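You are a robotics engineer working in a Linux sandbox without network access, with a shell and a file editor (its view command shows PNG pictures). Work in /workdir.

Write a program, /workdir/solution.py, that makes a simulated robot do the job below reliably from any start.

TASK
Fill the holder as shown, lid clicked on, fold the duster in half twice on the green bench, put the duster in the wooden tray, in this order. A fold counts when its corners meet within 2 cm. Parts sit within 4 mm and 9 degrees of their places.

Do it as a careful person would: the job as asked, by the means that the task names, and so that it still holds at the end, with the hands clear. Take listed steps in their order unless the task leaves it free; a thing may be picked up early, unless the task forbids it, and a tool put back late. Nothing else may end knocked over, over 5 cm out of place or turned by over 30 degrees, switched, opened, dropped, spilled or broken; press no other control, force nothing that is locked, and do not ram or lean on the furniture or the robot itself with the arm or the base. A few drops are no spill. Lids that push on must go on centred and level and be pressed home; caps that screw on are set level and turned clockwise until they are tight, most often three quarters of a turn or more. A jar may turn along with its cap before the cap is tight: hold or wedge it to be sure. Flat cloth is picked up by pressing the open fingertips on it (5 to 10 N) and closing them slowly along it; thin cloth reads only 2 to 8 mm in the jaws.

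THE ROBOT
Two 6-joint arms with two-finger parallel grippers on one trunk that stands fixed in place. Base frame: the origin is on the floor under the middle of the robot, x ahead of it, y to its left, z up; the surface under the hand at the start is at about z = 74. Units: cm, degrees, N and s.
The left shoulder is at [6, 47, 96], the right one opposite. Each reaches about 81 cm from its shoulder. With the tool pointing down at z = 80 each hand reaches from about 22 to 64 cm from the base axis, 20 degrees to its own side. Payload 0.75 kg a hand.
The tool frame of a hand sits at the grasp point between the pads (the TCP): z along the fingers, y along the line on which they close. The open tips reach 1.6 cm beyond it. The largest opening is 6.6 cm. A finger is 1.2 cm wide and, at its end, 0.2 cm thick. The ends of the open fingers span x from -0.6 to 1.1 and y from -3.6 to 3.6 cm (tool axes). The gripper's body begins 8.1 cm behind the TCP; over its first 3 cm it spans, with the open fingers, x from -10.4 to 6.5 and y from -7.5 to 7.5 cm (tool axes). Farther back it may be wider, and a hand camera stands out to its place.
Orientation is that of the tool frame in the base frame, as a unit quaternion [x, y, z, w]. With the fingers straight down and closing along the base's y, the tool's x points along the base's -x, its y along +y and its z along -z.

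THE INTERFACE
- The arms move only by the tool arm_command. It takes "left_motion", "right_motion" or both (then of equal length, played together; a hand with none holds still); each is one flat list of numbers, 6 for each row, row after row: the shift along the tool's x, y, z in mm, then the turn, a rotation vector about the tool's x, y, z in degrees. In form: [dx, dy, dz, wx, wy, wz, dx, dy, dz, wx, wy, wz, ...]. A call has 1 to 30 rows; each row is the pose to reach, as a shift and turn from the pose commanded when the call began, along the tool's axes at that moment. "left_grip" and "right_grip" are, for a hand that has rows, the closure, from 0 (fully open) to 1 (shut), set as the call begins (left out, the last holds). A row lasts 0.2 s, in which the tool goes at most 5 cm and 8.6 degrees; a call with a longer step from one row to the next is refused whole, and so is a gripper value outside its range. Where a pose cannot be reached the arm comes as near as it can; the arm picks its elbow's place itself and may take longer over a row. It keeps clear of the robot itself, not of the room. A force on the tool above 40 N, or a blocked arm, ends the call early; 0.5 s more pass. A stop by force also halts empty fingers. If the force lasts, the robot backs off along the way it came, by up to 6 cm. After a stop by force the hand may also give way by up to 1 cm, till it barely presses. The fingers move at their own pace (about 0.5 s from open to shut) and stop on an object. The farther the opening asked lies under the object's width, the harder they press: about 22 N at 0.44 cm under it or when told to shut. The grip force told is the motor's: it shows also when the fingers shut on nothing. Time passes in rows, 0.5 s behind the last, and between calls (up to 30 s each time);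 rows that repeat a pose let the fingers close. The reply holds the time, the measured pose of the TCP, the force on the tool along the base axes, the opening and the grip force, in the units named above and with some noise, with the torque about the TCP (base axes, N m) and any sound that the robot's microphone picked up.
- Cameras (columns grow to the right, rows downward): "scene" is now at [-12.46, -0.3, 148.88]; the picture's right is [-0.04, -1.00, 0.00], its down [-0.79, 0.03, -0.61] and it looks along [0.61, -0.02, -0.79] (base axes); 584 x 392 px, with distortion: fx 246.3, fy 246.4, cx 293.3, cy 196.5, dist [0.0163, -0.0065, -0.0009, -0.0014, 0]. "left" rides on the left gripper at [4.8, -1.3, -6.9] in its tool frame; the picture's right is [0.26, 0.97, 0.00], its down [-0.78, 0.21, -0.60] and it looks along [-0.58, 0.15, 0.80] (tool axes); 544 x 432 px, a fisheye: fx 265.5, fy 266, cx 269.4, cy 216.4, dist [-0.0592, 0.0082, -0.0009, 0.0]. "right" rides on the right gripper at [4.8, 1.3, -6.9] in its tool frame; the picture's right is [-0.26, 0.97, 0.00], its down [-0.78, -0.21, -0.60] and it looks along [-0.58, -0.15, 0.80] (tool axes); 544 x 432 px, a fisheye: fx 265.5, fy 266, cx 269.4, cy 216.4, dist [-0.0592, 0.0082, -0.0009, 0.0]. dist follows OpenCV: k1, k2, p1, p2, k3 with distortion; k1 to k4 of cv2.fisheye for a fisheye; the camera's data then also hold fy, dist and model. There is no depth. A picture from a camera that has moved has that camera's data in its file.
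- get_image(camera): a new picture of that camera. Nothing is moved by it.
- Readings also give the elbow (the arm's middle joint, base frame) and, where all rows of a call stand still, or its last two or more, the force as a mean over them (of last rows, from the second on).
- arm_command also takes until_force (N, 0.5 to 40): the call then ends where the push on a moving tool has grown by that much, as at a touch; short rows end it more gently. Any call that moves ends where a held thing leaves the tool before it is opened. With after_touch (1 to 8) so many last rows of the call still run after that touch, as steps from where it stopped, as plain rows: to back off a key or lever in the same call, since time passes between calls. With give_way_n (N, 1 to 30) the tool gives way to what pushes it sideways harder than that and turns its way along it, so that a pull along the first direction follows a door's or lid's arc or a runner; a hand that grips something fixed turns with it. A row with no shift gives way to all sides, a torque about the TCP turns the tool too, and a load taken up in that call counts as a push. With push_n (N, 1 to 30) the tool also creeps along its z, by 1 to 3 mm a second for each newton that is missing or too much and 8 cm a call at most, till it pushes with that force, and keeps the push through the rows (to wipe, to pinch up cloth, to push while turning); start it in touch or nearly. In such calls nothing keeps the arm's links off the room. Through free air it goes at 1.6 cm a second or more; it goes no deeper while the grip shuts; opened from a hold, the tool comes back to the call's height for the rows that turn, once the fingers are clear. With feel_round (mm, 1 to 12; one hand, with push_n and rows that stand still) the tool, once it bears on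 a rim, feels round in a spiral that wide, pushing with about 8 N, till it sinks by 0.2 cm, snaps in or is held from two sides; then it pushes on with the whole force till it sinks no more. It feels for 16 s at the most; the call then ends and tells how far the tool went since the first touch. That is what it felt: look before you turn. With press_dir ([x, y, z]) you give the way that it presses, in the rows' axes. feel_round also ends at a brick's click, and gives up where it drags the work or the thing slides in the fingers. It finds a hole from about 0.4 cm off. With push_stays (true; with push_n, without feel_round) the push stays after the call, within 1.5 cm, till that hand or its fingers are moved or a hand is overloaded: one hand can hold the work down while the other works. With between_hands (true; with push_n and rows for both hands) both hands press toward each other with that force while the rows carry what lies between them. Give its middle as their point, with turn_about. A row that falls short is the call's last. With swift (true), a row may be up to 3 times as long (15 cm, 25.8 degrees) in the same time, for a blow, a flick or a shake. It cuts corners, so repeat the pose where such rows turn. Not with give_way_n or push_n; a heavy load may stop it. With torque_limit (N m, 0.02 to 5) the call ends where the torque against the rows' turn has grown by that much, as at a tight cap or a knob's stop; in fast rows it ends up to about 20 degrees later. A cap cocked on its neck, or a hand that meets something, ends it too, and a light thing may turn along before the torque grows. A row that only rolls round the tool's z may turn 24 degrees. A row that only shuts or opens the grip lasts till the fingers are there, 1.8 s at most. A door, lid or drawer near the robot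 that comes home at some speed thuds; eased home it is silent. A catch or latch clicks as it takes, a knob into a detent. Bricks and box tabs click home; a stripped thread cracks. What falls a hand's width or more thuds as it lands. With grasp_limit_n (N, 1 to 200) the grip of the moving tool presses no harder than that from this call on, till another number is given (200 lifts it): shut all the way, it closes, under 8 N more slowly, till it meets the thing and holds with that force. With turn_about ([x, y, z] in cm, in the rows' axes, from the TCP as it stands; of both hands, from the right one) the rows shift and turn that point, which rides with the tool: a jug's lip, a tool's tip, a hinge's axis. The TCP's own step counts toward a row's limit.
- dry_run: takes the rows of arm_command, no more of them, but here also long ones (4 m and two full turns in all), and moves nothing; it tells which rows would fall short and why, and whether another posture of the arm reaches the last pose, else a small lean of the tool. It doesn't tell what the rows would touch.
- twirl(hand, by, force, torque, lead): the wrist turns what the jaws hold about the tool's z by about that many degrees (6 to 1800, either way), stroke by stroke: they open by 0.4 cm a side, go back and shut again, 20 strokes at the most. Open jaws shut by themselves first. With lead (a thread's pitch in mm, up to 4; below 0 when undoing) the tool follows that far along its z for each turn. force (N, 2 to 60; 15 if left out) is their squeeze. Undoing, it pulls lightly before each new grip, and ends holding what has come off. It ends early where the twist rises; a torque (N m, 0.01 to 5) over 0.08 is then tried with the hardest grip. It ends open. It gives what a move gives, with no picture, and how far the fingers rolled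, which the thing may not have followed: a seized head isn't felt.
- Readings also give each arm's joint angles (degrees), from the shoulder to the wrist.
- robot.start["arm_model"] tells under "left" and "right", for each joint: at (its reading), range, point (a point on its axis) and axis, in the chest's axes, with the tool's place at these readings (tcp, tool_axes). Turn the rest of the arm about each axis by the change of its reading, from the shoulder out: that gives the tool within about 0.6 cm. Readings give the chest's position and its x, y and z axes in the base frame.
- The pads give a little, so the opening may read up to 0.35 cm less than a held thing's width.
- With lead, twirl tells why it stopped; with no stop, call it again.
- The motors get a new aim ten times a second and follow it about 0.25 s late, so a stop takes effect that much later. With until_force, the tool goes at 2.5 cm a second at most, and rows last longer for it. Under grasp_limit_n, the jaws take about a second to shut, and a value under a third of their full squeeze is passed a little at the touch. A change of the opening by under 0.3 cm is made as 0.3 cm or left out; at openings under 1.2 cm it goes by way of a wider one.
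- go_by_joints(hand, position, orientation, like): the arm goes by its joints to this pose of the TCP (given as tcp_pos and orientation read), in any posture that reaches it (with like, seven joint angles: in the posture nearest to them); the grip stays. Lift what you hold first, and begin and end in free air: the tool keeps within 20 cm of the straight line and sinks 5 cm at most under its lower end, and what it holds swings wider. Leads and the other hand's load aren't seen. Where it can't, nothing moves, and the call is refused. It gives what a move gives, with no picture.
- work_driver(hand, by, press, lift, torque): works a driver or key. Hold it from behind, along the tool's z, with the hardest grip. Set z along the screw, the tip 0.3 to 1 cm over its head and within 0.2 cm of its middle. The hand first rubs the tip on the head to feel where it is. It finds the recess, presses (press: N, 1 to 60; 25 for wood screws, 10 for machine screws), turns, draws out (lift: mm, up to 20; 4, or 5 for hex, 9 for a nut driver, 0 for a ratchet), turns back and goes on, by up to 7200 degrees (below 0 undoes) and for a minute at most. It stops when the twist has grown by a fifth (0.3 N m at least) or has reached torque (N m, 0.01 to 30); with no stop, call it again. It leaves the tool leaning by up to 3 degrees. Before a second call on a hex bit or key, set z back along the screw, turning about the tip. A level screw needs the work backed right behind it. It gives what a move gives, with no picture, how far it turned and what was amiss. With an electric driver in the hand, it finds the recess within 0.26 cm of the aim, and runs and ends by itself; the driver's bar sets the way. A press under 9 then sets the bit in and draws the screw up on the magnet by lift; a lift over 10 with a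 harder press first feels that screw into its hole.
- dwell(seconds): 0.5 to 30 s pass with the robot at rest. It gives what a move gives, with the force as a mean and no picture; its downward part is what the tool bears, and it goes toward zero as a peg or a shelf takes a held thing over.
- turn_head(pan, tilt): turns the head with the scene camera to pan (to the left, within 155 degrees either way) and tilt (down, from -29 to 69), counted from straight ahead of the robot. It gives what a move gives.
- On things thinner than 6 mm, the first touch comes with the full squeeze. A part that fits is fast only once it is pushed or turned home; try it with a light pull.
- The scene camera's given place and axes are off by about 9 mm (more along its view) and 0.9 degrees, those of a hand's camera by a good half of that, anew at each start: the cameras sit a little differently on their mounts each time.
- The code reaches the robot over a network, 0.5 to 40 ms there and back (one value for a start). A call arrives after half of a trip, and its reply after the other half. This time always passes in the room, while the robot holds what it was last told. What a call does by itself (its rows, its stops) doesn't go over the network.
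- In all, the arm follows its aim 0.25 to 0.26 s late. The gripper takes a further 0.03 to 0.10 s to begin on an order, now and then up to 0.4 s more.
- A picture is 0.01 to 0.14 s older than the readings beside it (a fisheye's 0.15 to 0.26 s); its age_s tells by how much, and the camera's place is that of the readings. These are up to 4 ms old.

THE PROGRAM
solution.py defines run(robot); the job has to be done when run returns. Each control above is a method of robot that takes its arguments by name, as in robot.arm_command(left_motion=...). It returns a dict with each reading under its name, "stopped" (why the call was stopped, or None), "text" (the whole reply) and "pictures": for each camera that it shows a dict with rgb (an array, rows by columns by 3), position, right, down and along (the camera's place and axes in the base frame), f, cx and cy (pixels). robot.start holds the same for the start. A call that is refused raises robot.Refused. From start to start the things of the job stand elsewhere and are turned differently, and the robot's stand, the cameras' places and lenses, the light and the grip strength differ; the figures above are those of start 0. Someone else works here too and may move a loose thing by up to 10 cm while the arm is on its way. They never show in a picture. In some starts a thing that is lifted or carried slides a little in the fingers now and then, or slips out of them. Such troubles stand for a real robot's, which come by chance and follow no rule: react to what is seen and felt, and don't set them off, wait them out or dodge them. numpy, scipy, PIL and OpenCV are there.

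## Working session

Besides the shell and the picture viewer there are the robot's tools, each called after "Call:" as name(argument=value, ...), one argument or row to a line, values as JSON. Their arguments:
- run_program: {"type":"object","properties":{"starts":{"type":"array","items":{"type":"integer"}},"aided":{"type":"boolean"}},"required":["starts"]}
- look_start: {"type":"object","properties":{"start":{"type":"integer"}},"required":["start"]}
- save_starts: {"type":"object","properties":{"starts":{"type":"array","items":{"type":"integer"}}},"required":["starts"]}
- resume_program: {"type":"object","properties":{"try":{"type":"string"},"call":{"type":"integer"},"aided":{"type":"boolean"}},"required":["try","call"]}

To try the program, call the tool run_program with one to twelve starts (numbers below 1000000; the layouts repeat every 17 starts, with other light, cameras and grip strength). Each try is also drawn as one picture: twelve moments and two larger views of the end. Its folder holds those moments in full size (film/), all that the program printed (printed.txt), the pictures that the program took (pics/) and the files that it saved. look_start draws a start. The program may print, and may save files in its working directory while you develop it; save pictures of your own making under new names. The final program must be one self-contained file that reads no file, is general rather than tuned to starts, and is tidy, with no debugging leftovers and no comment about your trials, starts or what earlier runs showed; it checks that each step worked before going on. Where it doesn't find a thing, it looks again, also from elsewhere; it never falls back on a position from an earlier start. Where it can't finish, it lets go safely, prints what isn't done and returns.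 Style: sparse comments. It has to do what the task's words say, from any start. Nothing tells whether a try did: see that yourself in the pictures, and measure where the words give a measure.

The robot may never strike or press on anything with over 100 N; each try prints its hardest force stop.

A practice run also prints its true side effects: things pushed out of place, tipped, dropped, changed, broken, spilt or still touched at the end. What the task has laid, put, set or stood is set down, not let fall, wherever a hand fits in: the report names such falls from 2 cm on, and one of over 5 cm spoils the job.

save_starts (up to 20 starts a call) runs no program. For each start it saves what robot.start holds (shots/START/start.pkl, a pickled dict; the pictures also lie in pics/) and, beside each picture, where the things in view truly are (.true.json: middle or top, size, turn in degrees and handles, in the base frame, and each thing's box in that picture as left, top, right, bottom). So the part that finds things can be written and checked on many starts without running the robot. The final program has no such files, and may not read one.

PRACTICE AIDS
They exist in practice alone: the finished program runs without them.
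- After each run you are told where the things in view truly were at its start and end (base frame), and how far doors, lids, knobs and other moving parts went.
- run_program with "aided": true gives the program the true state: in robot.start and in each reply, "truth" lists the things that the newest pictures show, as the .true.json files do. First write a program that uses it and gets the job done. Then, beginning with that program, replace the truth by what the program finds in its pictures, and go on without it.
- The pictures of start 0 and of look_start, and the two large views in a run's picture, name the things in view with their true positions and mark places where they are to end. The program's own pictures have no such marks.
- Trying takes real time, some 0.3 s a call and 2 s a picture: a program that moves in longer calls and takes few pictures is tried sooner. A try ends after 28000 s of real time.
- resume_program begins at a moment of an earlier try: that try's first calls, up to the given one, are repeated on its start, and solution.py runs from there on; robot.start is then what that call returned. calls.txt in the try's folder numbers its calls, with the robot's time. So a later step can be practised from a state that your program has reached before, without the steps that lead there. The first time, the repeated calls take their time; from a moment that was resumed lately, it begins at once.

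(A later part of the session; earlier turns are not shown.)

```bash
cd /workdir && cat src/core.py src/cell.py src/cloth.py
```

```text
"""Fills the polish holder, folds the duster twice and lays it in the tray (cm, degrees, N)."""
import itertools
from contextlib import suppress

import cv2
import numpy as np
from scipy.spatial import cKDTree
from scipy.spatial.transform import Rotation

BENCH = 74.0
AHEAD, LEFT, UP = np.eye(3)
OPEN = 6.6
TIP = 1.65


class Trouble(Exception):
    """A step that could not be done."""


class Setback(Trouble):
    """A step that went wrong and is worth another try."""


class NoWay(Setback):
    """A move that the arm can't make; nothing has been moved."""


# ---------------------------------------------------------------- geometry

def turn(vector):
    return cv2.Rodrigues(np.radians(np.asarray(vector, float)))[0]


def turn_of(matrix):
    return Rotation.from_matrix(matrix).as_rotvec(degrees=True)


def unit(v):
    v = np.asarray(v, float)
    return v / (np.linalg.norm(v, axis=-1, keepdims=True) + 1e-12)


def heading(v):
    return float(np.degrees(np.arctan2(v[1], v[0])))


def wrap(angle, period=360.0):
    return (angle + period / 2) % period - period / 2


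class Pose:
    def __init__(self, p=(0, 0, 0), R=None):
        self.p = np.array(p, float)
        self.R = np.eye(3) if R is None else np.array(R, float)

    def __matmul__(self, other):
        return Pose(self(other.p), self.R @ other.R)

    def __call__(self, points):
        return np.asarray(points, float) @ self.R.T + self.p

    def inverse(self):
        return Pose(-self.R.T @ self.p, self.R.T)

    def shifted(self, shift):
        return Pose(self.p + shift, self.R)

    def at_height(self, z):
        return Pose([self.p[0], self.p[1], z], self.R)

    def nudged(self, x):
        return Pose(self.p + x[:3], turn(x[3:6]) @ self.R)

    def toward(self, other, share):
        spin = turn_of(other.R @ self.R.T)
        return Pose(self.p + share * (other.p - self.p), turn(share * spin) @ self.R)

    def gap(self, other):
        return np.linalg.norm(other.p - self.p), np.linalg.norm(turn_of(other.R @ self.R.T))


def standing(x, y, yaw=0.0, z=BENCH):
    return Pose([x, y, z], turn([0, 0, yaw]))


def downward(yaw=0.0, lean=0.0):
    """Tool axes with the fingers down, the camera facing yaw and the tips swung that way by lean."""
    return turn([0, 0, yaw]) @ turn([0, -lean, 0]) @ np.diag([-1.0, 1.0, -1.0])


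def line(a, b, step=3.0):
    far, spin = a.gap(b)
    n = int(max(1, np.ceil(far / step), np.ceil(spin / 5.5)))
    return [a.toward(b, (i + 1) / n) for i in range(n)]


# ---------------------------------------------------------------- arms

JOINTS = [0, 1, 3, 4, 5, 6]
DEAD_BAND = np.array([0.27, 0.63, 0.38, 0.04, 0.04, 0.28])
SAG = np.array([0.0, -0.27, 0.0, 0.0, 0.0, 0.0])


class Arm:
    """Kinematics of one arm, with the joint and camera offsets that calibration finds."""

    def __init__(self, start, side):
        model = start["arm_model"][side]
        chest = Pose(start["chest position"], np.array(start["chest axes"]).T)
        self.side = side
        self.zero = np.array(model["at"])[JOINTS]
        self.limits = np.array(model["range"])[JOINTS]
        self.points = chest(np.array(model["point"])[JOINTS])
        self.axes = unit(np.array(model["axis"])[JOINTS] @ chest.R.T)
        tool_axes = Rotation.from_matrix(np.array(model["tool_axes"]).T).as_matrix()
        self.tool = chest @ Pose(model["tcp"], tool_axes)
        self.shoulder = self.points[1]
        self.wrist = self.tool.inverse()(self.points[4])
        self.span = np.linalg.norm(np.diff(self.points[[1, 2, 4]], axis=0), axis=1).sum()
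        self.offsets = np.zeros(6)
        self.lag = np.zeros(6)
        self.read(start)
        self.mount = self.forward(self.q).inverse() @ camera_pose(start["pictures"][side])
        self.eye = self.mount

    def read(self, reply):
        side = self.side
        told = Pose(reply[side + "_tcp_pos"], Rotation.from_quat(reply[side + "_orientation"]).as_matrix())
        self.q = self.solve(told, np.array(reply[side + "_joint angles"])[JOINTS])[0]
        self.width = reply[side + "_width"]
        self.force = np.array(reply.get(side + "_mean force", reply[side + "_wrist_force"]))

    def chain(self, q):
        frame, axes, points = Pose(), [], []
        for axis, point, angle in zip(self.axes, self.points, q - self.zero):
            axes.append(frame.R @ axis)
            points.append(frame(point))
            R = turn(axis * angle)
            frame = frame @ Pose(point - R @ point, R)
        return frame @ self.tool, np.array(axes), np.array(points)

    def forward(self, q):
        return self.chain(q)[0]

    def solve(self, goal, q):
        q = np.array(q, float)
        for _ in range(40):
            pose, axes, points = self.chain(q)
            J = np.c_[np.cross(axes, pose.p - points), 10 * axes].T
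            error = np.r_[goal.p - pose.p, 10 * np.radians(turn_of(goal.R @ pose.R.T))]
            if np.abs(error).max() < 2e-3:
                return q, True
            step = np.degrees(np.linalg.solve(J.T @ J + 0.02 * np.eye(6), J.T @ error))
            q += step * min(1.0, 20.0 / np.abs(step).max())
        return q, False

    @property
    def pose(self):
        return self.forward(self.q + self.offsets)

    def posture(self, pose, seed=None, easy=False):
        """Joint readings that put the tool at pose, or None; easy leaves room for corrections."""
        if not self.spans([pose], 0.0):
            return None
        if seed is None:
            waist = heading(pose.p - self.shoulder) - heading(self.tool.p - self.shoulder)
            seed = np.array([self.zero[0] + waist * self.axes[0][2], 25, 85, 0, 70, 0.0])
            seed[5] = wrap(turn_of(self.forward(seed).R.T @ pose.R)[2] * (self.axes[5] @ self.tool.R[:, 2]))
        q, found = self.solve(pose, seed + self.offsets)
        q = q - self.offsets
        spare = np.array([8, 4, 8, 12, 12, 12]) if easy else 1.5
        inside = (q > self.limits[:, 0] + spare).all() and (q < self.limits[:, 1] - spare).all()
        return q if found and inside and q[2] > (26 if easy else 9) and q[4] > (18 if easy else 8) else None

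    def spans(self, poses, spare=0.75):
        return all(np.linalg.norm(pose(self.wrist) - self.shoulder) < self.span - spare for pose in poses)

    def keeps_to(self, poses):
        """Whether the arm can go through the poses without changing its posture."""
        q = None
        for pose in poses:
            q = self.posture(pose, q)
            if q is None or np.abs(q - self.limits.mean(1))[-1] > np.ptp(self.limits[-1]) / 2 - 10:
                return False
        return True

    def joint_path(self, poses, q=None):
        path, q = [], self.q if q is None else q
        for pose in poses:
            q = self.posture(pose, q)
            if q is None:
                raise NoWay(f"the {self.side} hand can't reach {pose.p.round(1)}")
            path.append(q)
        return path

    def rows(self, path, settle):
        """Rows that lead each joint by its dead band, so that the tool itself follows the path."""
        last, lead, aims = self.q, np.zeros(6), []
        for q in path:
            lead = np.where(np.abs(q - last) > 0.02, np.sign(q - last) * DEAD_BAND, lead)
            aims.append(q + lead)
            last = q
        if settle:
            aims += [aims[-1], aims[-1], last]
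        return self.aiming(aims)

    def aiming(self, aims):
        base = self.forward(self.q + self.lag + SAG).inverse()
        steps = [base @ self.forward(aim + SAG) for aim in aims]
        self.aim = aims[-1]
        return [float(v) for s in steps for v in np.r_[10 * s.p, turn_of(s.R)]]


def camera_pose(picture):
    axes = np.array([picture["right"], picture["down"], picture["along"]]).T
    return Pose(picture["position"], Rotation.from_matrix(axes).as_matrix())


class Rig:
    def __init__(self, robot):
        self.robot = robot
        self.left, self.right = Arm(robot.start, "left"), Arm(robot.start, "right")
        self.arms = (self.left, self.right)
        self.heard = ""

    def call(self, control, **arguments):
        try:
            reply = getattr(self.robot, control)(**arguments)
        except self.robot.Refused as refusal:
            raise Trouble(f"{control} was refused: {refusal}")
        for arm in self.arms:
            arm.read(reply)
        self.heard += str(reply.get("heard") or "")
        return reply

    def play(self, paths, settle=True, pressing=False, **options):
        """Runs joint paths of equal length; pressing keeps what the arms fell short as their lag."""
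        count = len(next(iter(paths.values())))
        for first in range(0, count, 26):
            final = first + 26 >= count
            motions = {arm.side + "_motion": arm.rows(path[first:first + 26], settle and final)
                       for arm, path in paths.items()}
            before = {arm: arm.q for arm in paths}
            reply = self.call("arm_command", **motions, **options)
            for arm, path in paths.items():
                if reply["stopped"]:
                    arm.lag = np.clip(arm.q - before[arm], -DEAD_BAND, DEAD_BAND)
                elif pressing or not (settle and final):
                    arm.lag = arm.aim - arm.q
                else:
                    arm.lag = np.clip(0.4 * (arm.aim - arm.q), -0.2, 0.2)
            if reply["stopped"]:
                break
        return reply

    def aim(self, arm, aims):
        """Gives the motors these angles as they are, to press with."""
        reply = self.call("arm_command", **{arm.side + "_motion": arm.aiming(aims)})
        arm.lag = np.zeros(6) if reply["stopped"] else arm.aim - arm.q
        return reply

    def follow(self, arm, poses, step=3.0, **options):
        path, last = [], arm.pose
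        for pose in poses:
            path += line(last, pose, step)
            last = pose
        return self.play({arm: arm.joint_path(path)}, **options)

    def together(self, goals, step=1.5, **options):
        """Moves the hands through their lists of poses in step with each other."""
        paths = {arm: [arm.pose] for arm in goals}
        for poses in zip(*goals.values()):
            n = max(len(line(path[-1], pose, step)) for path, pose in zip(paths.values(), poses))
            for path, pose in zip(paths.values(), poses):
                path += [path[-1].toward(pose, (i + 1) / n) for i in range(n)]
        return self.play({arm: arm.joint_path(path[1:]) for arm, path in paths.items()}, **options)

    def go(self, arm, *poses, within=None, **options):
        before = arm.force
        reply = self.follow(arm, poses, **options)
        for _ in range(4 if within else 0):
            far, spin = arm.pose.gap(poses[-1])
            if reply["stopped"] or far + spin / 8 < within or np.linalg.norm(arm.force - before) > 8:
                break
            reply = self.follow(arm, poses[-1:])
        return reply

    def grip(self, arms, width, **options):
        for arm in [arms] if isinstance(arms, Arm) else arms:
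            options.update({arm.side + "_motion": [0.0] * 6, arm.side + "_grip": float(np.clip(1 - width / OPEN, 0, 1))})
        return self.call("arm_command", **options)

    def push(self, arm, force, rows, **options):
        """Bears straight down with that force while the rows stand still."""
        down = [float(v) for v in -UP @ arm.pose.R]
        reply = self.call("arm_command", **{arm.side + "_motion": [0.0] * 6 * rows}, push_n=force, press_dir=down, **options)
        arm.lag = np.zeros(6)
        return reply


# ---------------------------------------------------------------- the bench and what stands on it

HEADROOM = 89.5


def lattice(xs, ys, zs, spacing=1.1):
    axes = [np.linspace(low, high, 1 + int(np.ceil((high - low) / spacing))) for low, high in (xs, ys)]
    return np.array(np.meshgrid(*axes, zs)).reshape(3, -1).T


def hand_points(width):
    """Points over the gripper, its camera and the wrist, in the tool frame."""
    levels = [row[2] for row in FINGER][::-1]
    xs, ys = (np.array([row[i] for row in FINGER])[::-1] for i in (0, 1))
    finger = np.array([[x, y + width / 2, z] for z in np.arange(TIP, -6.6, -0.68)
                       for x in np.linspace(*(np.interp(z, levels, column) for column in xs.T), 4)
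                       for y in (np.interp(z, levels, column) for column in ys.T)])
    rail, lens = lattice((-1.8, 1.9), (-7.7, 7.7), [-7.1, -9.9]), lattice((4, 6.5), (-3, 3), [-6.6])
    bracket, box = lattice((-3.6, -2.5), (-2.6, 2.6), [-8.1]), lattice((-10.8, -5), (-2.7, 2.7), [-9.3])
    return np.vstack([finger, finger * (1, -1, 1), rail, lens, bracket, box, lattice((-11.5, 4), (-3, 3), [-12, -18], 3)])


def off_trunk(points):
    return np.maximum(points[:, 0] - 18, points[:, 2] - 83.5).min()


def lying(part, spot, yaw):
    """The part on its side over spot, its top toward yaw."""
    R = turn([0, 0, yaw]) @ turn([0, 90, 0])
    return Pose(spot + part.radius * UP - part.height / 2 * R[:, 2], R)


def is_lying(pose):
    return pose.R[2, 2] < 0.7


class Cell:
    """What the robot knows of the bench, and the moves that keep clear of it."""

    def __init__(self, robot):
        self.robot = robot
        self.rig = Rig(robot)
        self.holder, self.tray, self.leaflet = Holder(), Tray(), Leaflet()
        self.parts = make_parts()
        self.seated = []
        self.survey = None

    def bodies(self, *without):
        return [body for body in (self.holder, self.tray, self.leaflet, *self.parts)
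                if body.pose is not None and body not in without]

    def clutter(self):
        return self.bodies(self.holder, self.tray, self.leaflet)

    def look(self, arm=None):
        camera = arm.side if arm else "scene"
        view = View(self.robot.get_image(camera=camera)["pictures"][camera], arm)
        if self.survey and not arm:
            view.pose = self.survey.head_pose(view)
        return view

    def clearance(self, poses, points, *without):
        spots = np.concatenate([pose(points) for pose in poses])
        gaps = [body.depth_outside(body.pose.inverse()(spots)).min() for body in self.bodies(*without)]
        return min([off_trunk(spots)] + gaps)

    def leg(self, arm, q, goal, points, load, floor):
        """A joint path from q up, across and down, at the lowest height over floor that clears everything."""
        start = arm.forward(q + arm.offsets)
        for height in np.arange(max(floor, min(start.p[2], goal.p[2])), 108, 1.0):
            up, over = (pose.at_height(max(height, pose.p[2])) for pose in (start, goal))
            first, last = arm.posture(up, q) if height > start.p[2] else q, arm.posture(over)
            if first is None or last is None:
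                continue
            poses = [arm.forward(first + (last - first) * s + arm.offsets) for s in np.linspace(0, 1, 33)]
            far, spin = 32 * np.max([a.gap(b) for a, b in zip(poses, poses[1:])], 0)
            n = int(np.ceil(max(far / 3.5, spin / 6.5, np.abs(last - first).max() / 6, 1)))
            low = min(pose(points)[:, 2].min() for pose in poses)
            if low > max(BENCH + 1.2, floor - 3.5) and self.clearance(poses, points, load) > 1.3:
                rise = arm.joint_path(line(start, up), q) if height > start.p[2] + 0.3 else []
                fall = arm.joint_path(line(over, goal), last) if height > goal.p[2] + 0.3 else []
                return rise + [first + (last - first) * i / n for i in range(n + 1)] + fall

    def route(self, arm, goal, load, floor):
        """The direct way to goal, else one by a place nearer to the shoulder, where the arm can rise higher."""
        points = hand_points(arm.width)
        if load:
            points = np.r_[points, load.held(load.solid())]
        path = self.leg(arm, arm.q, goal, points, load, floor)
        for end, yaw in [(end, yaw) for yaw in (0, 35, -35, 70, -70) for end in (goal, arm.pose)]:
            if path:
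                return path
            via = end.shifted(11 * turn([0, 0, yaw]) @ unit((arm.shoulder - end.p) * (1, 1, 0)))
            if arm.posture(via) is not None and self.clearance(line(via.at_height(100), via, 1.5), points, load) > 1.3:
                first = self.leg(arm, arm.q, via, points, load, floor)
                second = first and self.leg(arm, first[-1], goal, points, load, floor)
                path = second and first + second
        raise NoWay(f"the {arm.side} hand has no clear way to {goal.p.round(1)}")

    def travel(self, arm, goal, load=None, floor=HEADROOM, **options):
        return self.rig.play({arm: self.route(arm, goal, load, floor)}, **options)

    def vantage(self, arm, spot, yaw=0.0, lean=0.0):
        """Moves to the nearest free pose to the one given, and takes a picture there."""
        back = unit((arm.shoulder - spot) * (1, 1, 0))
        for retreat in (0, 2, -2, 4, -4, 6, -6, 9, -9, 12, 16, 20):
            pose = Pose(spot + retreat * back, downward(yaw, lean))
            if arm.spans([pose], 1.5) and arm.posture(pose) is not None and self.clearance([pose], hand_points(OPEN)) > 2.5:
                with suppress(NoWay):
                    self.travel(arm, pose)
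                    break
        return self.look(arm)

    def park(self, *arms):
        for arm in arms:
            self.travel(arm, Pose([30, 1.1 * arm.shoulder[1], 102], downward()))

    # ------------------------------------------------------------ first looks

    def find_fixture(self, body, view, xs, ys, yaws):
        others = self.bodies(body)
        score, pose = search(body, [view], xs, ys, [turn([0, 0, yaw]) for yaw in yaws], others=others)
        pose = search_near(body, [view], pose, 1.5, 0.5, range(-6, 7, 2), others)[1]
        fits = [Fit(body, [view], pose, [2, 2, 1.5, 1, 1, 5], reaches) for reaches in ((8, 6, 4, 3, 2, 1.5), (4, 3, 2, 1.5))]
        fit = max(fits, key=lambda fit: fit.support)
        print(body.name, round(score, 2), round(fit.support, 2), fit.pose.p)
        if score > 0.1 and fit.support > 0.5:
            body.pose = standing(*view.on_plane(fit.pose.p, BENCH)[:2], heading(fit.pose.R[:, 0]))

    def take_stock(self):
        rig = self.rig
        unsure = [arm for arm in rig.arms if not find_eye(View(self.robot.start["pictures"][arm.side], arm))]
        self.park(*rig.arms)
        for arm in unsure:
            find_eye(self.look(arm))
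        self.survey = Survey(rig.arms)
        for pan, tilt in ((0, 48), (15, 42), (-15, 55)):
            rig.call("turn_head", pan=pan, tilt=tilt)
            view = self.look()
            if self.holder.pose is None:
                self.find_fixture(self.holder, view, np.arange(30, 76), np.arange(-5, 66), range(-40, 41, 10))
            if self.tray.pose is None:
                self.find_fixture(self.tray, view, np.arange(28, 76, 1.5), np.arange(-72, 10, 1.5), range(-45, 45, 9))
            if self.leaflet.pose is None:
                self.find_fixture(self.leaflet, view, np.arange(45, 105, 1.5), np.arange(-10, 70, 2), range(-36, 37, 6))
            for landmark in self.bodies(self.leaflet):
                self.survey.sight(view, landmark)
            if self.holder.pose and self.tray.pose:
                return view
        raise Trouble("the holder or the tray is not to be seen")

    def calibrate(self, arm, own, other):
        """Learns the arm's errors from looks at its own landmark and at the other arm's."""
        views, seen = [], 0
        for landmark, stations in (own, other):
            for x, y, z, yaw, lean in stations:
                views.append(self.vantage(arm, landmark.pose.p + (x, y, z), yaw, lean))
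                if self.survey.sight(views[-1], landmark, rough=seen < 3):
                    seen += 1
                    self.survey.solve()
            if seen < 3:
                raise Trouble(f"the {arm.side} hand's camera can't make out the {landmark.name}")
        print(arm.side, seen, arm.offsets, self.survey.sizes.round(1))
        for view in views:
            view.refresh()
        return views

    # ------------------------------------------------------------ loose parts

    def refine(self, part, views, guess, settled=True):
        """How well the views bear out the part near guess, and its pose there (None if they don't)."""
        others = self.bodies(part, self.leaflet)
        fallen = is_lying(guess)
        spread = [0.5, 0.5, 0.2, 0.4, 0.4, 4 if fallen or part.symmetry else 0.01]
        if fallen and not settled:
            spread[2:5] = 0.6, 6, 6
        yaws = (-8, -4, 0, 4, 8) if fallen and not settled else (0,)
        score, pose = search_near(part, views, guess, 0.6, 0.15, yaws, [o for o in others if o in self.parts])
        yaws = range(-45, 45, 15) if part.symmetry and not (fallen or settled) else (0,)
        starts = [guess] + [spun(part, pose, yaw) for yaw in yaws]
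        fit = best_fit(Fit(part, views, start, spread, (5, 3, 2, 2), others, part.height / 2 * UP) for start in starts)
        print("  refine", part.name, score, fit.support, fit.expected, fit.pose.p, fit.pose.R[:, 2] if fallen else heading(fit.pose.R[:, 0]))
        return score + fit.support, fit.pose if score > 0 and fit.support > 0.4 and score + fit.support > 0.8 else None

    def locate(self, part, views):
        """Looks for the part on the bench and on the holder, standing or else lying."""
        part.pose, holder = None, self.holder
        x, y, _ = holder.pose.p
        spots = lattice((max(20, x - 40), x + 20), (y - 38, y + 34), [BENCH], 0.7)
        spots[holder.depth_outside(holder.pose.inverse()(spots + UP)) < 0, 2] += holder.height
        others = self.bodies(holder, self.leaflet)
        for other in others:
            spots = spots[other.depth_outside(other.pose.inverse()(spots + 0.6 * UP)) > 0.6 * part.radius]
        scores = appearance(part, np.eye(3), spots, views)[0]
        found = [(0, None)]
        for _ in range(3):
            if max(merit for merit, _ in found) < 1.25:
                spot = spots[scores.argmax()]
                scores[np.linalg.norm(spots - spot, axis=1) < 4] = -1
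                found.append(self.refine(part, views, Pose(spot), False))
        if max(merit for merit, _ in found) < 1.25 and part.height > part.radius:
            green = np.mean([sample(view.likeness("green"), view.project(spots + part.radius * UP)) for view in views], 0)
            guesses = []
            for pose in (lying(part, 0, yaw) for yaw in range(0, 360, 12)):
                feet = spots[green < 0.6] + pose.p
                scores = appearance(part, pose.R, feet, views, others)[0]
                guesses.append((-scores.max(), Pose(feet[scores.argmax()], pose.R)))
            found += [self.refine(part, views, guess, False) for _, guess in sorted(guesses, key=lambda pair: pair[0])[:3]]
        pose = max(found, key=lambda pair: pair[0] * bool(pair[1]))[1]
        if pose and part.symmetry and is_lying(pose) and part.last_seen is not None:
            # A stick's ends look alike; its foot is the one nearer to where it stood.
            pose = min(pose, spun(part, pose, 180), key=lambda p: np.linalg.norm(p.p - part.last_seen))
        if pose:
            part.pose, part.last_seen = pose, pose.p

    def missing(self, parts, view):
        """Those of the parts that ought to show in the view, but don't."""
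        gone = []
        for part in parts:
            others = [other for other in self.bodies(part) if other in self.parts]
            share = appearance(part, part.pose.R, part.pose.p[None], [view], others)[1][0]
            score = search_near(part, [view], part.pose, 0.6, 0.3, others=others)[0]
            print("    review", part.name, share, score) if share > 0.3 and score < 0.3 else None
            if share > 0.4 and score < 0.0:
                gone.append(part)
        return gone


# ---------------------------------------------------------------- the duster

FINGERTIP = np.array([0.3, 0.0, TIP])
HEEL = np.array([0.78, 0.0, TIP])
STIFFNESS = 700.0
YELLOWNESS = np.float32([-0.6, 1, 0])


class Outline:
    """The duster's border as one view shows it, taken as lying at the height z."""

    def __init__(self, view, others, z=BENCH + 0.15):
        spacing = 0.125 if view.arm else 0.25
        xs, ys = np.arange(12, 90, spacing), np.arange(-76, 42, spacing)
        grid = np.dstack([*np.meshgrid(xs, ys), np.full((len(ys), len(xs)), z)])
        pixels = view.project(grid)
        seen = sample(view.free & (1 - covered(view, others)), pixels, cv2.INTER_NEAREST)
        yellow = seen * sample(view.tones @ YELLOWNESS, pixels)
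        sure = (yellow > 0.27) & (sample(view.likeness("yellow"), pixels) > 0.5)
        mask = (yellow > 0.15) | (yellow > 0.07) & (sample(view.likeness("sheen"), pixels) > 0.5)
        mask = cv2.morphologyEx(mask.astype(np.uint8), cv2.MORPH_OPEN, np.ones((3, 3), np.uint8))
        count, labels = cv2.connectedComponents(mask)
        votes = np.bincount(labels[sure & (mask > 0)], minlength=count)
        if votes.max() * spacing ** 2 < 15:
            raise Setback("the duster is not to be seen")
        mask = (votes > (0.05 if view.arm else 0.99) * votes.max())[labels].astype(np.uint8)
        contours = cv2.findContours(mask, cv2.RETR_EXTERNAL, cv2.CHAIN_APPROX_NONE)[0]
        columns, rows = np.vstack(contours)[:, 0].T
        self.points = grid[rows, columns] * (1, 1, 0) + BENCH * UP
        self.clear = cv2.erode(seen, np.ones((7, 7), np.uint8))[rows, columns] > 0
        self.area = sum(cv2.contourArea(contour) for contour in contours) * spacing ** 2
        centre, _, angle = cv2.minAreaRect(self.points[:, :2].astype(np.float32))
        local = standing(*centre, wrap(angle, 90)).inverse()(self.points)
        # Near left, near right, far right, far left.
        self.corners = self.points[[np.argmax(local @ (x, y, 0)) for x, y in ((-1, 1), (-1, -1), (1, -1), (1, 1))]]

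    def box(self):
        """The corners, squared up along the far edge; that is a fold line, and straight."""
        a, b = self.corners[2:]
        frame = standing(*(a + b)[:2] / 2, heading(b - a) - 90)
        xs, ys, _ = frame.inverse()(self.points).T
        near = (np.abs(xs) < 2) & (np.abs(ys) < 0.35 * np.linalg.norm(b - a))
        frame = frame @ Pose(R=turn([0, 0, -np.degrees(np.polyfit(ys[near], xs[near], 1)[0])]))
        xs, ys, _ = frame.inverse()(self.corners).T
        return frame(np.c_[(xs + xs[[1, 0, 3, 2]]) / 2, (ys + ys[::-1]) / 2, np.zeros(4)])

    def lies_within(self, other):
        """Whether all that shows of the duster lies inside the other outline."""
        hull = cv2.convexHull(other.points[:, :2].astype(np.float32))
        return np.mean([cv2.pointPolygonTest(hull, (x, y), True) < -1.0 for x, y, _ in self.points[::3]]) < 0.03

    def crossing(self, origin, way, width=1.5):
        """Where a ray from a point inside leaves the border for good; None where that is hidden."""
        rays = self.points - origin
        along = rays @ way
        near = (np.abs(np.cross(rays, way)[:, 2]) < width) & (along > 0)
        if near.any():
            near &= self.clear & (along > along[near].max() - 1.5)
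        return origin + way * np.median(along[near]) if near.sum() > 3 else None


def layer_edges(view, frame, places, reach=4.0):
    """How far along the frame's x the lower and the upper layer begin, at these places along its y."""
    step = 0.05
    xs, ys = np.arange(-1.5, 3.5, step), np.arange(-reach, reach + 0.01, 0.1)
    pixels = view.project(frame(np.dstack([*np.meshgrid(xs, ys), np.full((len(ys), len(xs)), 0.1)])))
    yellow = sample(view.tones @ YELLOWNESS, pixels)
    lower = xs[np.argmax(yellow > 0.5 * np.median(yellow[:, -20:]), 1)]
    lower = np.polyval(np.polyfit(ys, lower, int(reach)), ys)
    # The upper layer's edge shows as a thin dark line.
    light = np.log(sample(view.lens["rgb"][..., :2].astype(np.float32).sum(2), pixels) + 20)
    dark = np.minimum(np.roll(light, 4, 1), np.roll(light, -4, 1)) - light
    dark[(xs < lower[:, None] + 0.3) | (xs > xs[-5])] = 0
    lines = [x + slope * ys for x in xs[20:-15] for slope in np.arange(-0.14, 0.15, 0.02)]
    scores = [dark[np.arange(len(ys)), np.clip(np.searchsorted(xs, line), 0, len(xs) - 1)].mean() for line in lines]
    upper = lines[np.argmax(scores)] if max(scores) > 0.022 else lower
    return np.interp(places, ys, lower), np.interp(places, ys, upper)


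def bench_edge(view):
    """How far ahead the bench begins."""
    xs, ys = np.arange(12, 45, 0.25), np.arange(-20, 16)
    green = sample(view.likeness("green yellow"), view.project(np.dstack([*np.meshgrid(xs, ys), np.full((len(ys), len(xs)), BENCH)])))
    return xs[np.argmax(np.cumsum((0.5 - green).mean(0)))]


def fingertips(spot, R):
    return Pose(spot - R @ FINGERTIP, R)
```

```bash
cd /workdir && cat src/fill.py src/dev.py src/t_fast.py src/t_all.py
```

```text
# ---------------------------------------------------------------- filling the holder

FLOOR = 1.0
LID_SEAT = 3.2
CONTACT = np.array([0.3, 0.0, TIP - 0.4])
# How high above its foot each part is gripped, and the opening that this reads.
GRIPS = {"tin": (3.1, 5.1), "lid": (0.8, 5.6), "bottle": (4.8, 3.5), "brush": (7.3, 2.15),
         "pale stick": (5.4, 1.5), "dark stick": (5.4, 1.5)}
LEANS = [0] + [sign * angle for angle in (12, 22, 30, 38, 45, 52, 60, 70, 90) for sign in (1, -1)]
OVERVIEW = [(-8, 0, 26, 0, -20), (-10, 12, 22, -20, -10), (-20, 0, 20, 0, 0), (-10, -12, 22, 20, -10)]


def opening(part, releasing=False):
    return min(OPEN, GRIPS[part.name][1] + (0.7 if releasing and part.symmetry else 1.8))


def grasp(part, pose, axes):
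    """The tool pose that grips the part at pose, with the tool's axes given in the part's frame."""
    raised = max(0.0, 1.05 - part.radius) if is_lying(pose) else 0.0
    return (pose @ Pose(GRIPS[part.name][0] * UP - axes @ CONTACT, axes)).shifted(raised * UP)


def backed_off(part, tool, share=1.0):
    """The tool drawn back from its grip till it is clear of the part."""
    return tool.shifted(-share * (part.height - GRIPS[part.name][0] + 2.5) * tool.R[:, 2])


def holding(part, pose, rise):
    """The tool pose that holds the part at rise above pose."""
    return pose.shifted(rise * UP) @ part.held.inverse()


class Filler:
    def __init__(self, cell):
        self.cell, self.rig, self.arm = cell, cell.rig, cell.rig.left
        self.tin, self.lid = cell.parts[:2]
        self.loose = list(cell.parts)
        self.views = []

    def seat(self, part, holder, entering=False):
        """The part's place; a stick enters tipped a little, which keeps the fingers off the brush."""
        if part is self.lid:
            return holder @ self.cell.holder.pose.inverse() @ self.tin.pose.shifted(LID_SEAT * UP)
        x, y, _ = Holder.sockets[part.name]
        return holder @ Pose([x, y, FLOOR], turn([3.0 if entering and part.symmetry else 0, 0, 0]))

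    # ------------------------------------------------------------ planning

    def best_axes(self, part, pose, width, lean, liked):
        """The room left and the tool's axes in the part's frame, for the best grip at pose with this lean."""
        points, choices = hand_points(width), [(-9, -9, 0)]
        beneath = self.tin if part is self.lid and self.tin not in self.loose and pose.p[2] > BENCH + 3 else None
        for yaw in range(0, 360, 90 if part.symmetry else 10):
            tool = grasp(part, pose, downward(yaw, lean))
            clear = backed_off(part, tool)
            if abs(tool.R[2, 1]) > (0.25 if part.symmetry else 0.09) or tool.R[2, 2] > -0.3:
                continue
            if all(self.arm.posture(step, easy=True) is not None for step in (tool, tool.shifted(4 * UP), clear.at_height(HEADROOM))):
                way = [tool, tool.shifted(3.5 * UP)] + line(tool, clear, 1.3) + line(clear, clear.at_height(HEADROOM), 2.0)
                room = min(self.cell.clearance(way, points, part, beneath), 4 * (tool(points)[:, 2].min() - BENCH) + 0.3)
                choices.append((min(room, 1.2) - abs(wrap(heading(tool.R[:, 1]) - 90 - liked)) / 300, room, yaw))
        _, room, yaw = max(choices)
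        return room, downward(yaw, lean)

    def plan(self, part, start, goal):
        """The tool's axes for the grip and the part's spin at the goal, leaning no more than need be."""
        best, choice = 0.1, None
        for lean in LEANS:
            room, taking = self.best_axes(part, start, opening(part), lean, 40)
            if room > best:
                spare, leaving = self.best_axes(part, goal, opening(part, True), lean, heading(self.cell.holder.pose.R[:, 1]))
                if min(room, spare + 0.4) > best:
                    best, choice = min(room, spare + 0.4), (taking, Pose(R=leaving @ taking.T))
                    print("  plan", lean, spare, room, heading(-(start.R @ taking)[:, 0]), heading(-leaving[:, 0]))
            if best > 0.55:
                break
        return choice

    def free_spots(self, part):
        """Places on the bare bench, well inside the arm's reach, the roomiest first."""
        spots = lattice((26, 60), self.cell.holder.pose.p[1] + np.array([-20, 25]), [BENCH], 2.0)
        spots = spots[np.abs(np.linalg.norm((spots - self.arm.shoulder)[:, :2], axis=1) - 43) < 9]
        around = spots[:, None] + 5 * ring(12)[0]
        green = np.max([sample(view.likeness("green"), view.project(around)) for view in self.views], 0).mean(1)
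        room = np.min([body.depth_outside(body.pose.inverse()(spots + UP)) for body in self.cell.bodies(part)], 0)
        merit = np.minimum(room, 14) - 30 * (1 - green)
        for _ in range(3):
            if merit.max() > 3:
                spot = spots[merit.argmax()]
                merit[np.linalg.norm(spots - spot, axis=1) < 8] = 0
                yield spot

    def staging(self, part, seat):
        """A pose on the bench that the part can be brought to, and seated from, and the plan to bring it there."""
        spots = list(self.free_spots(part))
        goals = [Pose(spot) for spot in spots]
        if is_lying(part.pose):
            goals += [lying(part, spot, heading(self.arm.shoulder - spot) + yaw) for yaw in (0, 45, -45, 90, -90) for spot in spots]
        for goal in goals:
            plan = self.plan(part, part.pose, goal)
            if plan and (any(self.plan(part, goal, Pose(spot)) for spot in spots) if is_lying(goal) else self.plan(part, goal, seat)):
                return goal, plan
        raise Setback(f"there is no room for the hand at the {part.name}")

    # ------------------------------------------------------------ seeing

    def find_parts(self, views):
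        self.views = views
        for part in self.loose:
            part.pose = None
        for part in self.loose:
            self.cell.locate(part, views)

    def overview(self):
        return [self.cell.vantage(self.arm, self.cell.holder.pose.p + row[:3], *row[3:]) for row in OVERVIEW]

    def holder_in(self, view):
        """Where the holder is as this view has it."""
        cell, known = self.cell, self.cell.holder.pose
        fit = Fit(cell.holder, [view], known, [0.3] * 6, (6, 4, 2.5, 2), cell.bodies(cell.holder, cell.leaflet),
                  known.inverse()(view.pose.p))
        return fit.pose if fit.support > 0.5 else known

    def measure(self, part):
        """Takes a picture, and from it how the part lies in the fingers if that has changed."""
        view = self.cell.look(self.arm)
        known, grip = view.tool @ part.held, part.held.inverse()(CONTACT)
        support = Fit(part, [view], known, [1e-3] * 6, (2,)).support
        if support < 0.75 * part.support:
            spread = [0.3] * 3 + [5] * 3
            fit = best_fit(Fit(part, [view], known, spread, reaches, pivot=grip) for reaches in ((8, 5, 3, 2, 2), (4, 3, 2, 2)))
            print("    refit", support, fit.support, fit.expected)
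            if fit.support > max(support + 0.15, 0.5) or part.support > 1:
                part.held, part.support = view.tool.inverse() @ fit.pose, fit.support
        part.pose = view.tool @ part.held
        print("  measure %.2f" % support, "held", part.held.p, (part.pose.R[:2, 2] * 57.3), DEV(self, part))
        return view

    def sits(self, part, views):
        """Whether the views show the part in its place; if so, that is taken as its pose."""
        cell = self.cell
        seat = self.seat(part, self.holder_in(views[0]) if len(views) == 1 else cell.holder.pose)
        spread = [0.3, 0.3, 0.5, 3, 3, 4 if part.symmetry else 0.01]
        others = cell.bodies(part, cell.leaflet)
        fit = best_fit(Fit(part, views, seat, spread, reaches, others) for reaches in ((8, 5, 3, 2, 2), (3, 2, 2)))
        miss = fit.pose.p - seat.p
        print("  seated", part.name, fit.support, miss, fit.pose.R[:2, 2] * 57.3, DEV(self, part))
        if fit.support < 0.45 or np.abs(miss).max() > 0.6 or fit.pose.R[2, 2] < 0.99:
            return False
        part.pose = self.seat(part, cell.holder.pose).shifted(np.clip(miss, -0.12, 0.12) * (1, 1, 0))
        return True

    # ------------------------------------------------------------ handling

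    def check_hold(self, part, reply=None):
        part.last_seen = (self.arm.pose @ part.held).p
        if abs(self.arm.width - GRIPS[part.name][1]) > 0.35 or reply and reply["stopped"]:
            raise Setback(f"the {part.name} is not held as it should be")

    def let_go(self, part):
        arm = self.arm
        self.rig.grip(arm, max(opening(part, True), min(arm.width + 0.7, OPEN)))
        for goal in (backed_off(part, arm.pose), arm.pose.shifted(6 * UP + 2 * unit(arm.shoulder - arm.pose.p))):
            if arm.posture(goal, arm.q) is not None:
                return self.rig.go(arm, goal, step=1.5)

    def pick(self, part, axes, wary):
        cell, arm, rig = self.cell, self.arm, self.rig
        rig.grip(arm, opening(part))
        cell.travel(arm, backed_off(part, grasp(part, part.pose, axes)).at_height(HEADROOM))
        for share in (0.85, 0.0, 0.0):
            view = cell.look(arm)
            others = [other for other in self.loose if other is not part and other.pose]
            part.pose = cell.refine(part, [view], part.pose)[1]
            if part.pose is None or wary and cell.missing(others, view):
                raise Setback("the parts no longer stand where they stood")
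            goal = backed_off(part, grasp(part, part.pose, axes), share)
            if rig.go(arm, goal, within=0.15, step=1.5, until_force=12)["stopped"]:
                raise Setback(f"the hand met something on its way to the {part.name}")
        rig.grip(arm, 0, grasp_limit_n=20)
        part.held, part.support = arm.pose.inverse() @ part.pose, np.inf
        print("  width", arm.width, "held", part.held.p)
        self.check_hold(part)
        self.check_hold(part, rig.go(arm, arm.pose.shifted(1.5 * UP), step=1.0))
        self.measure(part)

    def lower(self, part, pose):
        """Lowers the part toward pose till it touches, and tells how far above it that is."""
        # The lid is only laid on here; it is pressed home with the fingertips.
        rise = 0.2 if part is self.lid and pose.p[2] > BENCH + 3 else -0.4
        self.rig.go(self.arm, holding(part, pose, rise), step=0.15, until_force=6)
        self.check_hold(part)
        return (self.arm.pose @ part.held).p[2] - pose.p[2]

    def set_down(self, part, pose):
        self.check_hold(part, self.cell.travel(self.arm, holding(part, pose, 2.0), part, 0))
        self.measure(part)
        self.check_hold(part, self.rig.go(self.arm, holding(part, pose, 1.0), within=0.2))
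        self.lower(part, pose)
        self.let_go(part)

    def insert(self, part, spin):
        cell, arm, rig = self.cell, self.arm, self.rig
        depth = self.tin.height - LID_SEAT if part is self.lid else Holder.height - FLOOR

        def see_seat():
            return self.seat(part, self.holder_in(self.measure(part)), True) @ spin

        self.check_hold(part, cell.travel(arm, holding(part, self.seat(part, cell.holder.pose, True) @ spin, depth + 2.0), part, 0))
        for attempt in range(4):
            seat = see_seat()
            for tries in range(8):
                self.check_hold(part, rig.go(arm, holding(part, seat, depth + 0.45)))
                seat = see_seat()
                miss = part.pose.p - seat.p
                print("    off", miss)
                if np.hypot(*miss[:2]) < 0.1 + 0.015 * tries and miss[2] < depth + 0.75:
                    break
            if self.lower(part, seat) > 0.45:
                rig.push(arm, 6, 5, feel_round=4)
                print("  felt", (arm.pose @ part.held).p - seat.p, arm.force)
            if see_seat().p[2] + 0.45 > part.pose.p[2]:
                return self.let_go(part)
            rig.go(arm, arm.pose.shifted(1.2 * UP))
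        raise Setback(f"the {part.name} does not go in")

    def press_lid(self):
        arm, rig = self.arm, self.rig
        R = arm.pose.R
        touch = Pose(self.lid.pose.p + self.lid.height * UP - R @ (CONTACT[0], 0, TIP), R)
        rig.grip(arm, 0)
        rig.go(arm, touch.shifted(1.2 * UP), within=0.2)
        early, rig.heard = rig.heard, ""
        rig.go(arm, touch.shifted(-0.6 * UP), step=0.15, until_force=6)
        for force in (14, 22, 30):
            rig.push(arm, force, 10)
            print("  pushed", force, arm.force, arm.pose.p - touch.p, DEV(self, self.lid))
            if "snap" in rig.heard:
                break
        rig.go(arm, touch.shifted(3.0 * UP), step=1.0)
        if "snap" not in early + rig.heard:
            raise Setback("the lid has not clicked on")

    def install(self, part, wary):
        if part.pose is None:
            raise Setback(f"the {part.name} is not to be seen")
        seat = self.seat(part, self.cell.holder.pose, True)
        plan = None if is_lying(part.pose) else self.plan(part, part.pose, seat)
        if not plan:
            goal, (axes, spin) = self.staging(part, seat)
            print("  staging", goal.p, goal.R[:, 2])
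            self.pick(part, axes, wary)
            self.set_down(part, goal @ spin)
            raise Setback(f"the {part.name} has to be taken anew")
        self.pick(part, plan[0], wary)
        self.rig.heard = ""
        self.insert(part, plan[1])
        if not self.sits(part, [self.cell.look(self.arm)]):
            raise Setback(f"the {part.name} is not in its place")
        if part is self.lid:
            self.press_lid()

    def fill(self, views):
        cell, arm = self.cell, self.arm
        self.find_parts(views)
        setbacks = 0
        while self.loose:
            part = self.loose[0]
            print(part.name, "#", cell.robot.n)
            try:
                self.install(part, setbacks == 0)
                self.loose.remove(part)
                setbacks = 0
            except Setback as setback:
                print("  SETBACK", setback, "#", cell.robot.n, arm.width)
                setbacks += 1
                if setbacks > 7:
                    raise
                if arm.pose.p[2] < HEADROOM - 1:
                    self.let_go(part)
                self.rig.grip(arm, OPEN)
                part.pose = None
                self.find_parts(self.overview())
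        views = self.overview()
        for part in cell.parts:
            self.sits(part, views)


# ---- development only
import pickle, time
STATE = ''
np.set_printoptions(precision=2, suppress=True, linewidth=200)


class Spy:
    def __init__(self, robot):
        self._r = robot; self.start = robot.start; self.Refused = robot.Refused
        self.state = None; self.log = []; self.truth = {}; self.n = 0; self.note(robot.start)

    def note(self, r):
        for t in r.get("truth") or []:
            self.truth[t["name"] + ("_top" if "top" in t else "")] = t

    def __getattr__(self, name):
        def f(**kw):
            r = getattr(self._r, name)(**kw); self.n += 1
            self.note(r)
            self.log.append((name, kw, {k: v for k, v in r.items() if k != "text"}))
            extra = {k: v for k, v in r.items() if v is not None and not k.startswith(("stops so far", "stopped in", "left_", "right_", "chest", "head", "left j", "right j")) and k not in ("t", "text", "truth", "pictures", "taken")}
            if extra: print("   #%d" % self.n, str(extra).replace("the force on the tool changed by as much as was asked", "touch").split("; the commanded")[0].replace("{'stopped': ", ""), extra.get("heard", ""))
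            return r
        return f

    def save(self):
        pickle.dump(dict(start=self.start, log=self.log, state=self.state), open("log.pkl", "wb"))


import builtins
def print(*a, **k):
    with open("debug.txt", "a") as f: builtins.print(*[round(float(x), 2) if isinstance(x, (float, np.floating)) else x for x in a], file=f)
    if a and str(a[0]).startswith(("TROUBLE", "Not done", "Done")): builtins.print(*a)


NAMES = {'tin': 'polish tin', 'lid': 'red lid', 'bottle': 'lemon oil bottle', 'brush': 'round wax brush', 'pale stick': 'pale filler stick', 'dark stick': 'dark filler stick'}


def DEV(f, part):
    T = f.cell.robot.truth
    if NAMES[part.name] not in T or "green bench_top" not in T: return "#%d" % f.cell.robot.n
    t = T[NAMES[part.name]]; b = T["green bench_top"]["top"]
    x, y, _ = Holder.sockets.get(part.name, Holder.sockets["tin"])
    return "#%d true %s tilt %s" % (f.cell.robot.n, np.array(t["centre"]) - [b[0] - 10 + x, b[1] + 34 + y, 74 + part.height / 2], t.get("tilt"))


def dump_state(cell, name="state.pkl"):
    P = lambda p: None if p is None else (p.p, p.R)
    r = cell.rig.call("dwell", seconds=0.5)
    pickle.dump(dict(start=cell.robot.state["start"] if cell.robot.state else cell.robot.start, t=r["t"], key=r["left_tcp_pos"] + r["right_tcp_pos"], n=cell.robot.n, x=cell.survey.x,
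                     arms=[(a.offsets, P(a.eye), a.lag) for a in cell.rig.arms],
                     bodies=[P(b.pose) for b in (cell.holder, cell.tray, cell.leaflet, *cell.parts)]), open(name, "wb"))
    print("state", name, cell.robot.n)


def load_state(spy, S=None):
    import glob
    now = spy.start
    if S is None and STATE: S = pickle.load(open("/workdir/states/%s.pkl" % STATE, "rb"))
    if S is None:
        all = [pickle.load(open(f, "rb")) for f in glob.glob("/workdir/states/*.pkl")]
        S = min(all, key=lambda S: abs(S["t"] - now["t"]) + np.abs(np.array(S["key"]) - (now["left_tcp_pos"] + now["right_tcp_pos"])).sum())
    spy.start = S["start"]; spy.state = S
    cell = Cell(spy)
    cell.survey = Survey(cell.rig.arms); cell.survey.x = S["x"]
    for a, (o, e, lag) in zip(cell.rig.arms, S["arms"]):
        a.offsets, a.eye, a.lag = o, Pose(*e), lag
        a.read(now)
    for b, p in zip((cell.holder, cell.tray, cell.leaflet, *cell.parts), S["bodies"]):
        b.pose = p and Pose(*p)
    spy.start = now
    return cell


def SNAP(f, tag, cams):
    spy = f.cell.robot
    if "duster" not in spy.truth: return print(spy.n, tag, 'w', f.left.width, f.right.width)
    if not tag.startswith("outline"):
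        for c in cams or ("scene",): spy.get_image(camera=c)
    d = spy.truth["duster"]; C = np.array(d["own_corners"]); D = np.linalg.norm(C[:, None] - C, axis=2); Q = C - C[3]
    S = lambda v: ' '.join('%.1f' % a for a in v).replace('-0.0', '0').replace('0.0', '0')
    w = ('w', f.left.width, f.right.width) if tag[:3] in 'pin han gri' else ()
    if D.max() > 20:
        return print(spy.n, tag, 'c3', S(C[3][:2]), 'c0', S(Q[0, :2]), 'c1-2', S((C[1] - C[2])[:2]), 'c2', S(Q[2, :2]), *w)
    if tag != 'hanging': Q = Q @ turn([0, 0, 0 if C[3, 1] > -8 and tag[0] != '(' else heading(C.mean(0) - d['centre']) - 135])
    print(spy.n, tag, 'c3', S(C[3][:2]), 'x', S(Q[:3, 0]), 'y', S(Q[:3, 1]), *(('z', S(Q[:3, 2])) if np.abs(Q[:, 2]).max() > 0.45 else ()), 'ALL %.1f' % D.max(), *w)


def DESC(hands):
    return [(round(heading(-t.R[:, 0])), round(np.degrees(np.arcsin(-t.R[2, 0])))) for t in hands.values()]


def run(robot):
    import glob
    spy = Spy(robot); t0 = time.time()
    try:
        key = lambda s: np.r_[s["left_tcp_pos"], s["right_tcp_pos"], s["pictures"]["scene"]["position"], s["pictures"]["scene"]["f"]]
        all = {int(f.split('/')[-1][:-4]): pickle.load(open(f, "rb")) for f in glob.glob("/workdir/cal/*.pkl")}
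        n = min(all, key=lambda n: np.abs(key(all[n]["start"]) - key(robot.start)).sum())
        S = all[n]; S["bodies"][3:] = [None] * 6
        cell = load_state(spy, S)
        for arm in cell.rig.arms: arm.lag = np.zeros(6)
        for starts, v in VARIANTS:
            if n in starts: V.update(v); print("V", v)
        cell.park(*cell.rig.arms)
        f = Folder(cell)
        f.fold_twice()
        if V.get('stow', 1): f.stow()
    except Trouble as e:
        print("TROUBLE", e)
    finally:
        print('time', time.time() - t0)
        robot.turn_head(pan=150, tilt=-20)
        spy.save()


def run(robot):
    spy = Spy(robot); t0 = time.time()
    try:
        cell = Cell(spy)
        views = prepare(cell)
        try: Filler(cell).fill(views)
        except Trouble as e: print("TROUBLE", e)
        cell.park(cell.rig.left)
        dump_state(cell, 'filled.pkl'); print('time', time.time() - t0)
        f = Folder(cell)
        f.fold_twice()
        dump_state(cell, 'f2.pkl')
        f.stow()
    except Trouble as e:
        print("TROUBLE", e)
    finally:
        print('time', time.time() - t0)
        spy.save()
```

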